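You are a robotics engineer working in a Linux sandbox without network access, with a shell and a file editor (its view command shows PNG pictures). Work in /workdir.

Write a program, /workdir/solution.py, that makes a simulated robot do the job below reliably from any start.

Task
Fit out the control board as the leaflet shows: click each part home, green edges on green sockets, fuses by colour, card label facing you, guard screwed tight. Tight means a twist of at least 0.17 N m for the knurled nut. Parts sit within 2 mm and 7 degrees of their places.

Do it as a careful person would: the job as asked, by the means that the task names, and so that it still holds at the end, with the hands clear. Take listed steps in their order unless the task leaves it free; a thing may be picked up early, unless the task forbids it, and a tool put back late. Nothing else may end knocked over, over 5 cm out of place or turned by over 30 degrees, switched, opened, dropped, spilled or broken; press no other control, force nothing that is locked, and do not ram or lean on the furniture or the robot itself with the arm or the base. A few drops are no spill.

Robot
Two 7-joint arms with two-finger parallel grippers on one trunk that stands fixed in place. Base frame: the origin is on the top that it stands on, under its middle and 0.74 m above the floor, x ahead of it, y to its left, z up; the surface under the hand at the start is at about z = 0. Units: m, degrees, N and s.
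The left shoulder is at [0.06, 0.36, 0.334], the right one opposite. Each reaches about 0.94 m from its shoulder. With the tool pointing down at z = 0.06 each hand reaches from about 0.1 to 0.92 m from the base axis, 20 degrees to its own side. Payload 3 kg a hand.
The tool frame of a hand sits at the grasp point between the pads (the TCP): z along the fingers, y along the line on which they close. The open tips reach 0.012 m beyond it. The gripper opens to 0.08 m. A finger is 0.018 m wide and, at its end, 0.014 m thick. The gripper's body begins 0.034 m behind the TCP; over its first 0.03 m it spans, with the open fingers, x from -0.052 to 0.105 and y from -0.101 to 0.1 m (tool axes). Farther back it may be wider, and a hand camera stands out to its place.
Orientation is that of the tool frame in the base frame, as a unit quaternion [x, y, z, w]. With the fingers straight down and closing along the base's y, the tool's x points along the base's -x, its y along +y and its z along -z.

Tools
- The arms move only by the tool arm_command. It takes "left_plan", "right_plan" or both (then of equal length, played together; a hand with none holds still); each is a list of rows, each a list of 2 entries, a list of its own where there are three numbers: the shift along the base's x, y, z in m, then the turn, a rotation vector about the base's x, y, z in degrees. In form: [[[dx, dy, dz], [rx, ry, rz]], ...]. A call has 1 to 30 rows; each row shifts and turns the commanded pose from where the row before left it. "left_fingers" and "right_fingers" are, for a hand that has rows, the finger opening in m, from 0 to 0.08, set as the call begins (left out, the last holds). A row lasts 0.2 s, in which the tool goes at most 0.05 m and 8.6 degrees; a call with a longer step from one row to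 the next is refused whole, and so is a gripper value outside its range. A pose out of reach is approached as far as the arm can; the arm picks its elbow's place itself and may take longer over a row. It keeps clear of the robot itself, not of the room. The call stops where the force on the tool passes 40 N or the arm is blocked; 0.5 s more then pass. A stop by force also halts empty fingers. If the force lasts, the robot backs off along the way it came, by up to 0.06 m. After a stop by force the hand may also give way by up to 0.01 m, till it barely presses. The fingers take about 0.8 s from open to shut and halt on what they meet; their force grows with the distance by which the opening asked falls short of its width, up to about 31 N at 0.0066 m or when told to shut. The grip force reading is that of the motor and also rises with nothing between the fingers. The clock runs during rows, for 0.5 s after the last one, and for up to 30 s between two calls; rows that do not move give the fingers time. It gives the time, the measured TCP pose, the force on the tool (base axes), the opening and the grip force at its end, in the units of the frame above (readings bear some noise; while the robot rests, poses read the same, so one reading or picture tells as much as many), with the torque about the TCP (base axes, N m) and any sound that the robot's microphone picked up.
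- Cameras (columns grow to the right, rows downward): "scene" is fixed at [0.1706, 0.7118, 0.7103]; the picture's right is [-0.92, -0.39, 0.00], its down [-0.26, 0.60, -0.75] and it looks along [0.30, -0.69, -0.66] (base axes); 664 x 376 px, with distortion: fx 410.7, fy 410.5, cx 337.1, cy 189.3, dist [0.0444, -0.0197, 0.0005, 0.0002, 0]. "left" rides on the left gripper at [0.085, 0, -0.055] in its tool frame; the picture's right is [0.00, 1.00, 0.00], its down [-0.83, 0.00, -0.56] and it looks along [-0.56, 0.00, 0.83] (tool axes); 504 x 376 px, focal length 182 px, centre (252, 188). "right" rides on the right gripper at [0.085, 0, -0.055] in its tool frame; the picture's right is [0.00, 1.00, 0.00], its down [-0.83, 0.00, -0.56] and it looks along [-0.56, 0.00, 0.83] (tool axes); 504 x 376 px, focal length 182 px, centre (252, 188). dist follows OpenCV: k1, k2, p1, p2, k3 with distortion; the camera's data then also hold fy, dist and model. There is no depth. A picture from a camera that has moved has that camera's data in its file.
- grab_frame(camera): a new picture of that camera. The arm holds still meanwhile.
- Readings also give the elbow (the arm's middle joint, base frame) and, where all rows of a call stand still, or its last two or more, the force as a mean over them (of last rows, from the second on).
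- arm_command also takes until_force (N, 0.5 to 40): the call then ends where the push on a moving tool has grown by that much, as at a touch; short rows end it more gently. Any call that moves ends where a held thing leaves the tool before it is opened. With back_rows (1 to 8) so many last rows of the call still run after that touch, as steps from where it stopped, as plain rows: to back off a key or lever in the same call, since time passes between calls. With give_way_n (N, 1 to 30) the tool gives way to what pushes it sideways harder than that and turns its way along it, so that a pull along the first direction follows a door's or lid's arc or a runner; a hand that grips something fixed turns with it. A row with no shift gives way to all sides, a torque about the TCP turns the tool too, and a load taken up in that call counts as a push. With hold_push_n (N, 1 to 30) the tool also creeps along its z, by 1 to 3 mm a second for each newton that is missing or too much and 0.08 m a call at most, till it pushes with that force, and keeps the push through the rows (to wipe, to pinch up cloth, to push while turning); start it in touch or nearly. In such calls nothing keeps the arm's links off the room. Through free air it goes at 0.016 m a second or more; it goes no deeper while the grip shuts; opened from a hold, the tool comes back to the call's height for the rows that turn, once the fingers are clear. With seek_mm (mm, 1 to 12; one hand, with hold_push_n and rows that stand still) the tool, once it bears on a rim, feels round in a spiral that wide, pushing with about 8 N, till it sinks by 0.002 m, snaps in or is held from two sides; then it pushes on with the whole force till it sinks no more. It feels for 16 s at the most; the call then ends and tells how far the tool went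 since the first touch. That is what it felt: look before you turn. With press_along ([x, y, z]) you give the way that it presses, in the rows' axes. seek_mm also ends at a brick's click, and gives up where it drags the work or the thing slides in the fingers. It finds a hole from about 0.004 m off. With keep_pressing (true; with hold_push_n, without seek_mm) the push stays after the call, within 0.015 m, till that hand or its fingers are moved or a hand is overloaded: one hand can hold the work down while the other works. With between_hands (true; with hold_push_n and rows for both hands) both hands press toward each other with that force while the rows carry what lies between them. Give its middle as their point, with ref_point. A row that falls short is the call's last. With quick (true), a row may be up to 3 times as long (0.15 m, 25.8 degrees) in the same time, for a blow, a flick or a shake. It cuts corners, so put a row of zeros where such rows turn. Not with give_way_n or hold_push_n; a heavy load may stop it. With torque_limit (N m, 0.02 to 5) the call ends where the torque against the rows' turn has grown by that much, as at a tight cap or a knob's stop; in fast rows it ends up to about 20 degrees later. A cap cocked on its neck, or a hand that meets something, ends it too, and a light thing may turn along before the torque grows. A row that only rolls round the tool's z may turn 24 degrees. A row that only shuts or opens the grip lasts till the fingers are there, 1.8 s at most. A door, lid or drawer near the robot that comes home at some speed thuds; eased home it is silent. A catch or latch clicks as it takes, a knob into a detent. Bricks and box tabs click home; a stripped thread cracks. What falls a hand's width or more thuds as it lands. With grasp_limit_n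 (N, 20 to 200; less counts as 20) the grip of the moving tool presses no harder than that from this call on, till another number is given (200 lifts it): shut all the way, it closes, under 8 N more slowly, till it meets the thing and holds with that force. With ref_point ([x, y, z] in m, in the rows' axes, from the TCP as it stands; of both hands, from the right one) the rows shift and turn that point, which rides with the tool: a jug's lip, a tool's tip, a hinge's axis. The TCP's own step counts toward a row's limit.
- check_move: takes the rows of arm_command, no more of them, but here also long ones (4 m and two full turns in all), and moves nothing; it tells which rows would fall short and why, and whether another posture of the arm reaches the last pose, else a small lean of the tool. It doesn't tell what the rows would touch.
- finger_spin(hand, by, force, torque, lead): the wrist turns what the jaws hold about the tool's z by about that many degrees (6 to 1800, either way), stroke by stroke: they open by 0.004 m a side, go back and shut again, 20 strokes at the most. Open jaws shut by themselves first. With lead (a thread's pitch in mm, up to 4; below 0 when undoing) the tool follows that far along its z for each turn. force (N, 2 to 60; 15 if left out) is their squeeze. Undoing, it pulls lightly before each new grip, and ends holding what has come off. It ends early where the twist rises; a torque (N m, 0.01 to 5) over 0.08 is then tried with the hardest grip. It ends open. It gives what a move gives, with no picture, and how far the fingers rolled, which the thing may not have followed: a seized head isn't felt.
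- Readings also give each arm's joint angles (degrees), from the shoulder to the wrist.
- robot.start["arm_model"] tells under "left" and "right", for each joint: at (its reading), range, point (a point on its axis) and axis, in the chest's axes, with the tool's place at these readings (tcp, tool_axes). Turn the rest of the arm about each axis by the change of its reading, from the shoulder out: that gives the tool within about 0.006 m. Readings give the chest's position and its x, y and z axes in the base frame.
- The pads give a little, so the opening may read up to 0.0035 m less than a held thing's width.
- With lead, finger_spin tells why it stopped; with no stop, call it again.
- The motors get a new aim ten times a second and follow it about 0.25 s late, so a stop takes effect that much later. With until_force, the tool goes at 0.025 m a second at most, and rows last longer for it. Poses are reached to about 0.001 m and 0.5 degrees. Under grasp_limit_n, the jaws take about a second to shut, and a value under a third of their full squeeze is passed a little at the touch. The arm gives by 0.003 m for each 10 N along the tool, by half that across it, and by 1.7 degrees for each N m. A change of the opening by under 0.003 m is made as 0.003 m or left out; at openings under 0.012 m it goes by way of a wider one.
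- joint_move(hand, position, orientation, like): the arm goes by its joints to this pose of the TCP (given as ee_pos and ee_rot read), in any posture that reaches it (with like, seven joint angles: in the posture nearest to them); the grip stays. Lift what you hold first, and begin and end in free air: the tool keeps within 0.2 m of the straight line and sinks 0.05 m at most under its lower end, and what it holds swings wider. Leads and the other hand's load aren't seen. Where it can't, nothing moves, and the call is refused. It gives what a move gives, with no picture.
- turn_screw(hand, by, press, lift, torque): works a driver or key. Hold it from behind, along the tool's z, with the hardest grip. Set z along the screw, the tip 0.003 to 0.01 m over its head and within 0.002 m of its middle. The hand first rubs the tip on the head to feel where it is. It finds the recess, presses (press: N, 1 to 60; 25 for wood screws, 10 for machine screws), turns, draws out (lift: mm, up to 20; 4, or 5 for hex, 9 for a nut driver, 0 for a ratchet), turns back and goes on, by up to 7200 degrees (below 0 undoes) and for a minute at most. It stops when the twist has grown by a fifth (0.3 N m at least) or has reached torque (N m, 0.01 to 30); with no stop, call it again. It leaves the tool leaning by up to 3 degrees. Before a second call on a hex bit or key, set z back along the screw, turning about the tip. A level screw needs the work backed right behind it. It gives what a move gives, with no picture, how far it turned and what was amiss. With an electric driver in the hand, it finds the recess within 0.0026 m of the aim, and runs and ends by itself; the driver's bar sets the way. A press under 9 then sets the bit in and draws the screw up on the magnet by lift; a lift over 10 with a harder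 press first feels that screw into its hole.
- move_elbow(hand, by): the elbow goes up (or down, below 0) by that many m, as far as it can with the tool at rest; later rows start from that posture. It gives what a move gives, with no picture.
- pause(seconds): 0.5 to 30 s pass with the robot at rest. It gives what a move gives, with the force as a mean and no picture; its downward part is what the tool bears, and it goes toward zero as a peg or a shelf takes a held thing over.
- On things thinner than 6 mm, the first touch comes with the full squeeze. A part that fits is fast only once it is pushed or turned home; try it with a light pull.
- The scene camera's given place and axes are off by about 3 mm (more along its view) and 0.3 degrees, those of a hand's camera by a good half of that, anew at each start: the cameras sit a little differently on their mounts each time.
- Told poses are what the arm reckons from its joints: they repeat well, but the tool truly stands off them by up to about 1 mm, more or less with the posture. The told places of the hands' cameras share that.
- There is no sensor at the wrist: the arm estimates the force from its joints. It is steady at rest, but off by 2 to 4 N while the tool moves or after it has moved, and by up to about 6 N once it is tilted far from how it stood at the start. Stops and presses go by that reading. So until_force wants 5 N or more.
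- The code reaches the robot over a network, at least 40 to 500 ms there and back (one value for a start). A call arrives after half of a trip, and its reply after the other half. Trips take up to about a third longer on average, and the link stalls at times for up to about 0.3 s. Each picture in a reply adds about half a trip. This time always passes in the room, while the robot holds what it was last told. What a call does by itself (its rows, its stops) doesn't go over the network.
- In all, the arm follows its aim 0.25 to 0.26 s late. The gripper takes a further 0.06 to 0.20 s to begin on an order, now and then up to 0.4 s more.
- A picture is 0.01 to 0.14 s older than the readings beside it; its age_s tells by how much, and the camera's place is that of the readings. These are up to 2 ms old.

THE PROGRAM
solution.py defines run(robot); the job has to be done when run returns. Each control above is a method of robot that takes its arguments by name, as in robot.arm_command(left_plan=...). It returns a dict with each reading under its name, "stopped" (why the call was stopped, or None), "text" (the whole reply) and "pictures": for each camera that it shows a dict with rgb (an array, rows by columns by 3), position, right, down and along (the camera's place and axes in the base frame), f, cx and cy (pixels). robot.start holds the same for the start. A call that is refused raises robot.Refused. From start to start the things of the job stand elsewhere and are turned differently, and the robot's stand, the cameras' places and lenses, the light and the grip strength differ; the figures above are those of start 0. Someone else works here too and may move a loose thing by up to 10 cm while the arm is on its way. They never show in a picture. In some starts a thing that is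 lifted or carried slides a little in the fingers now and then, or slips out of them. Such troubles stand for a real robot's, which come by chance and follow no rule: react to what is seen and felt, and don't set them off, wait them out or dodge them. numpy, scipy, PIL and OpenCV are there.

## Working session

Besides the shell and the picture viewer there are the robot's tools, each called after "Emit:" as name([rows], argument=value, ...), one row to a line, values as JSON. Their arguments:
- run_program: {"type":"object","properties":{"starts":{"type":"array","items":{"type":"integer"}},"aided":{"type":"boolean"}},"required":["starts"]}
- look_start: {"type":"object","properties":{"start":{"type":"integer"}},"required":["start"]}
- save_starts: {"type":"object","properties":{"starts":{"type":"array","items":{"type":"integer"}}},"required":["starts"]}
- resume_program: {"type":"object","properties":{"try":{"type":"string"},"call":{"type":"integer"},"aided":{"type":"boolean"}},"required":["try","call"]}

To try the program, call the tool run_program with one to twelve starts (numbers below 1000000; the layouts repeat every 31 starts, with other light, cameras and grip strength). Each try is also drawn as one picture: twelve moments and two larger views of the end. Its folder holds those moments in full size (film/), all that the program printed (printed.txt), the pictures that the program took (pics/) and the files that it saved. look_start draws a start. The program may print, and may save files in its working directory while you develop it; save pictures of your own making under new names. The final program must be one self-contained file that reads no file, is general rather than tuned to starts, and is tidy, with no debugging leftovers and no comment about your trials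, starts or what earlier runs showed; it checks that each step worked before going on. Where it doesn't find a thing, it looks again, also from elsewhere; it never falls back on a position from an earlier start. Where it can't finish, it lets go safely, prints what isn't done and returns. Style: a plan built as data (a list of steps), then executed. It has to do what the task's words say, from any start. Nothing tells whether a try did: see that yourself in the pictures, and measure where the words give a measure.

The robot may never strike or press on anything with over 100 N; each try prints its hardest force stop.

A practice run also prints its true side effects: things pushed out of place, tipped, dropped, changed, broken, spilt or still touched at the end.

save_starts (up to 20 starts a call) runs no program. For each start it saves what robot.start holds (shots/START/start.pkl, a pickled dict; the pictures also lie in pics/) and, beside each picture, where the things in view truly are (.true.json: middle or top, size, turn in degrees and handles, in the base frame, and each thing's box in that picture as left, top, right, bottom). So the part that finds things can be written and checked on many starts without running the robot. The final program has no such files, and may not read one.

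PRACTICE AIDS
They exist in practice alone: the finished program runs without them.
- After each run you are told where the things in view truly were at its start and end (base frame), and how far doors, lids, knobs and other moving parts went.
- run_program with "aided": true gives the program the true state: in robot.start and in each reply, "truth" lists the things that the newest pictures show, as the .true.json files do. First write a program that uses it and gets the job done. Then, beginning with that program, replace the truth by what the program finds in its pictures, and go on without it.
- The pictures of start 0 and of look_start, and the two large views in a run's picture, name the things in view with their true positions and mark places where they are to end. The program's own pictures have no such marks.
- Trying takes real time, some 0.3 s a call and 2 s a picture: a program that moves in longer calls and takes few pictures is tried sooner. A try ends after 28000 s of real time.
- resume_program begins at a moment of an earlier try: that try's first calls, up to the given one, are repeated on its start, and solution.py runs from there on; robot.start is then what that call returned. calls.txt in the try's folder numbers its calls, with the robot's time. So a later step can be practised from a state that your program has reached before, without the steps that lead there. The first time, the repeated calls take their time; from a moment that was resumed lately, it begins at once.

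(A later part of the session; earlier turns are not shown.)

View /workdir/tmp/l1.png

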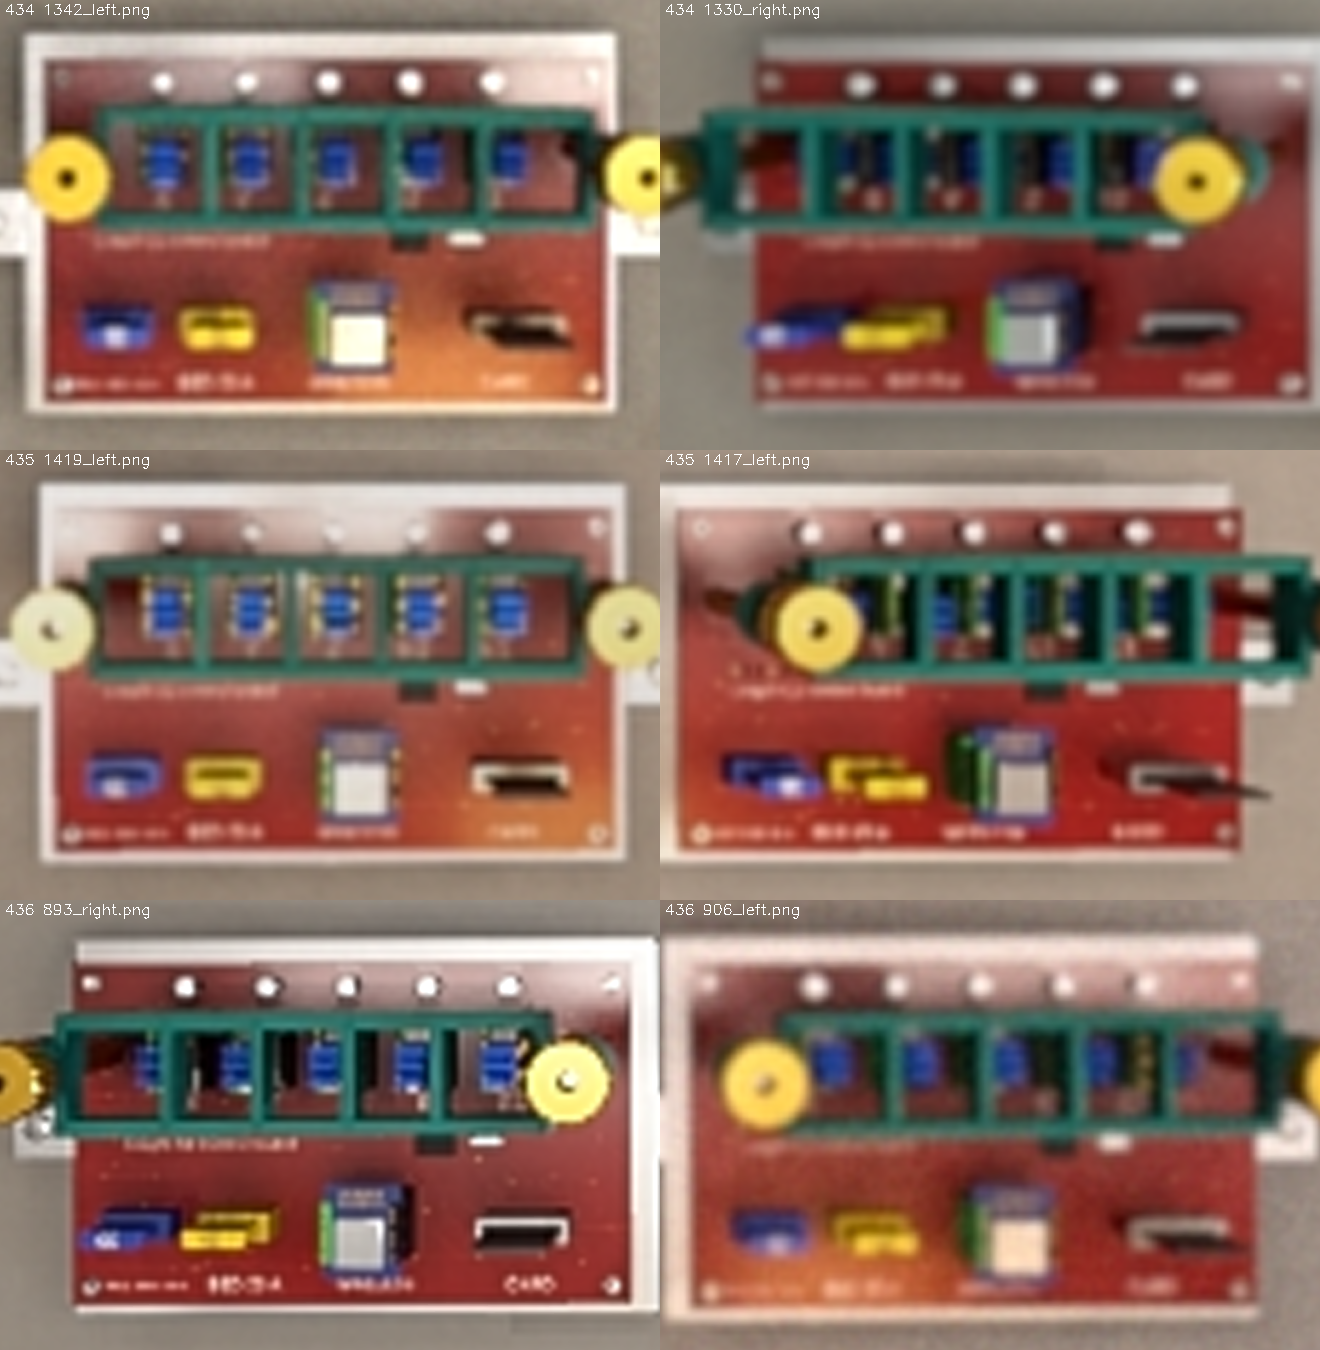

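View /workdir/tmp/l2.png

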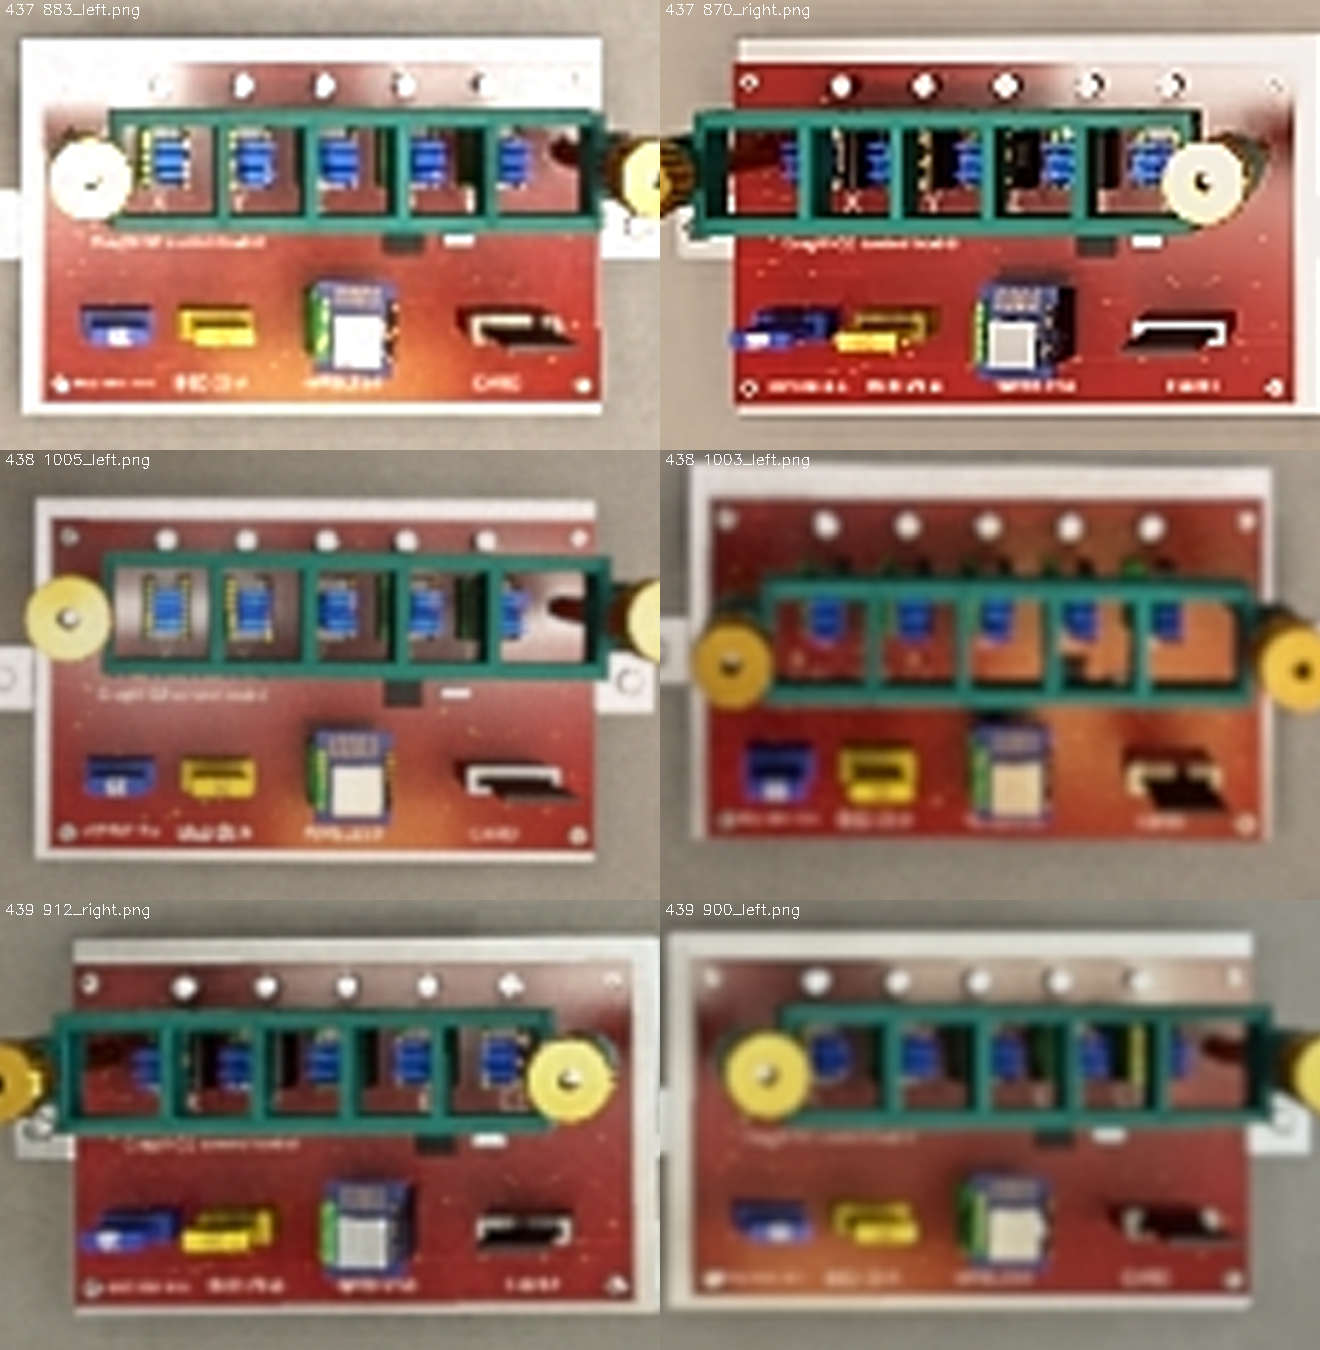

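View /workdir/tmp/l3.png

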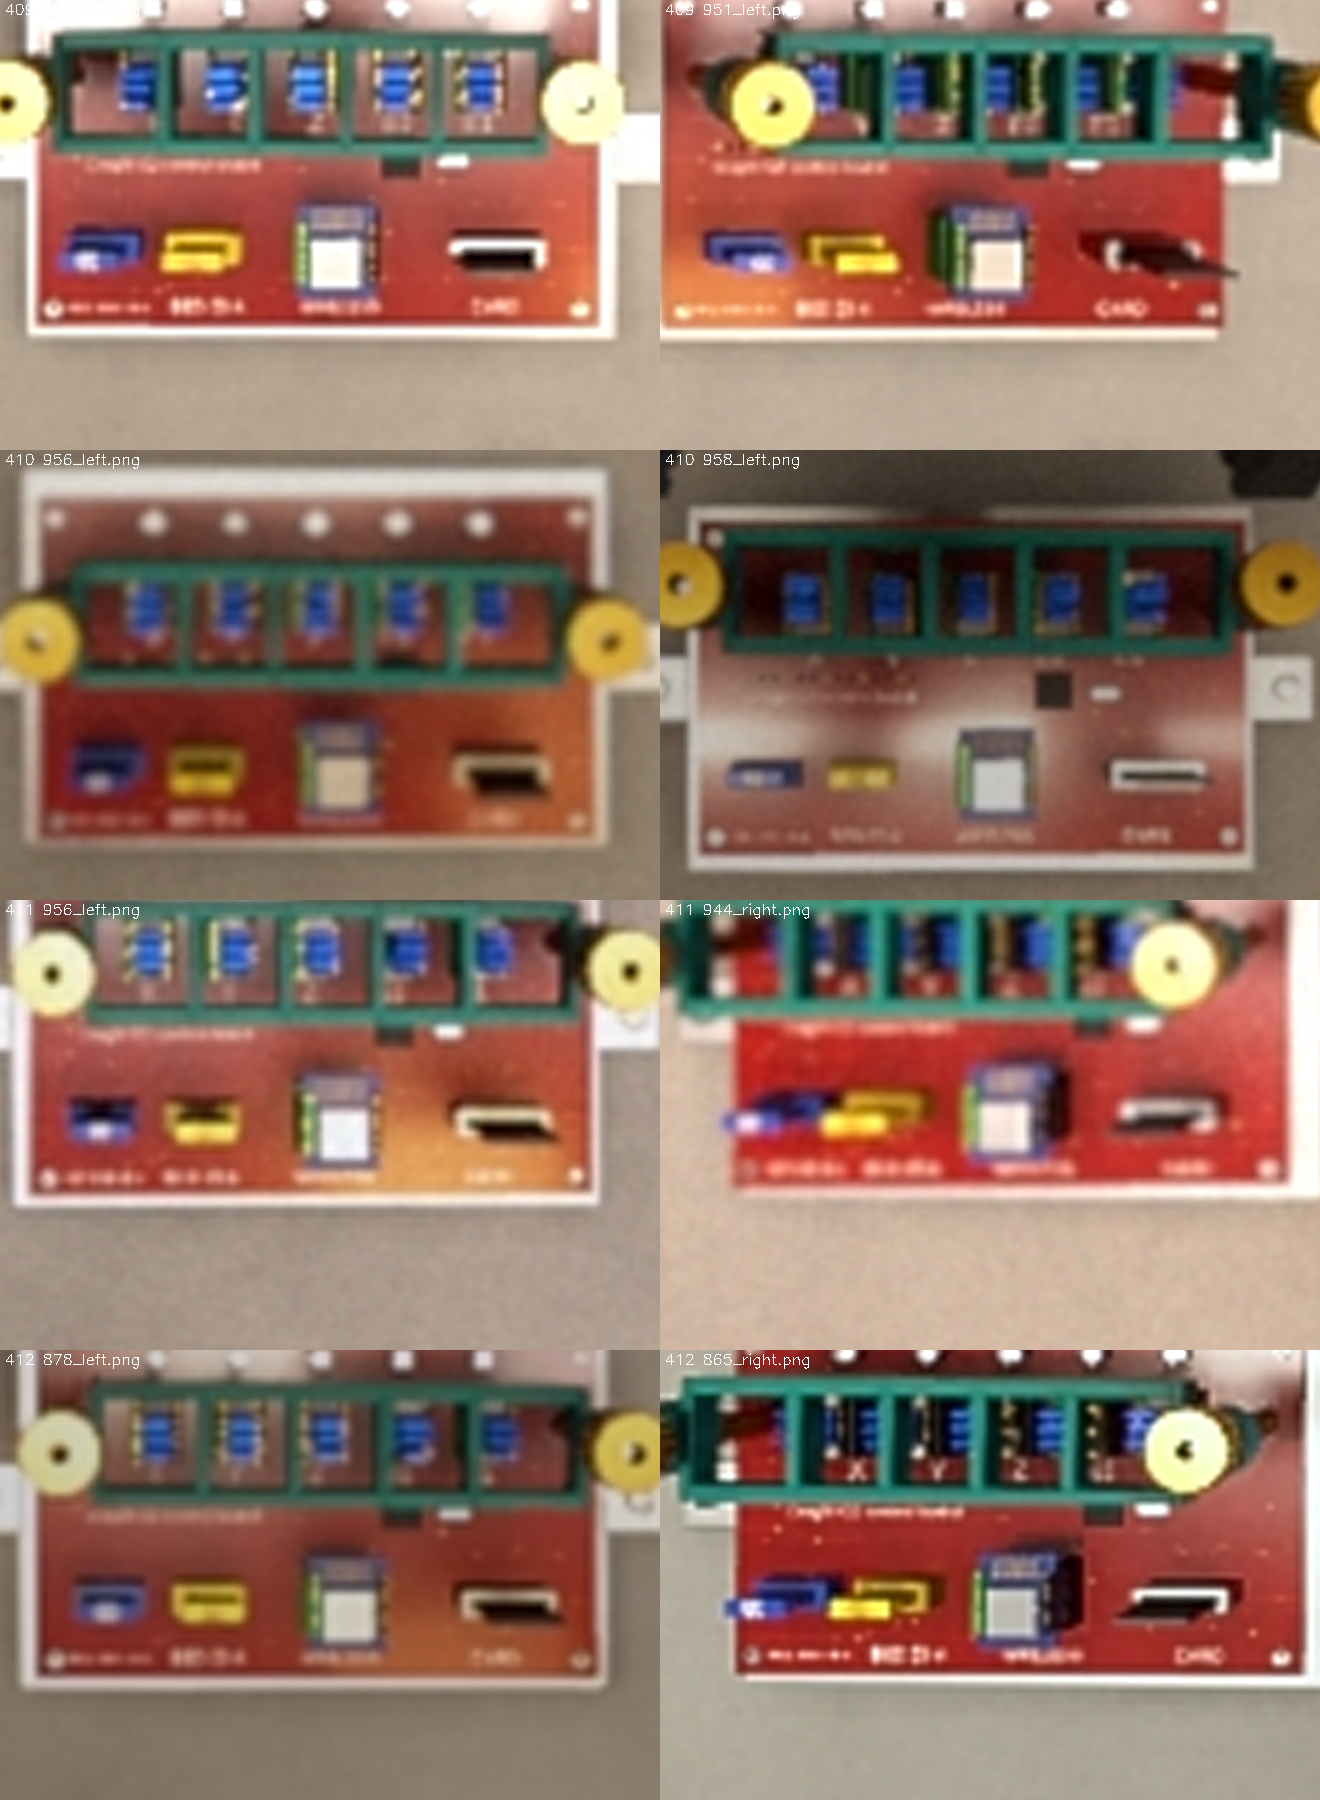

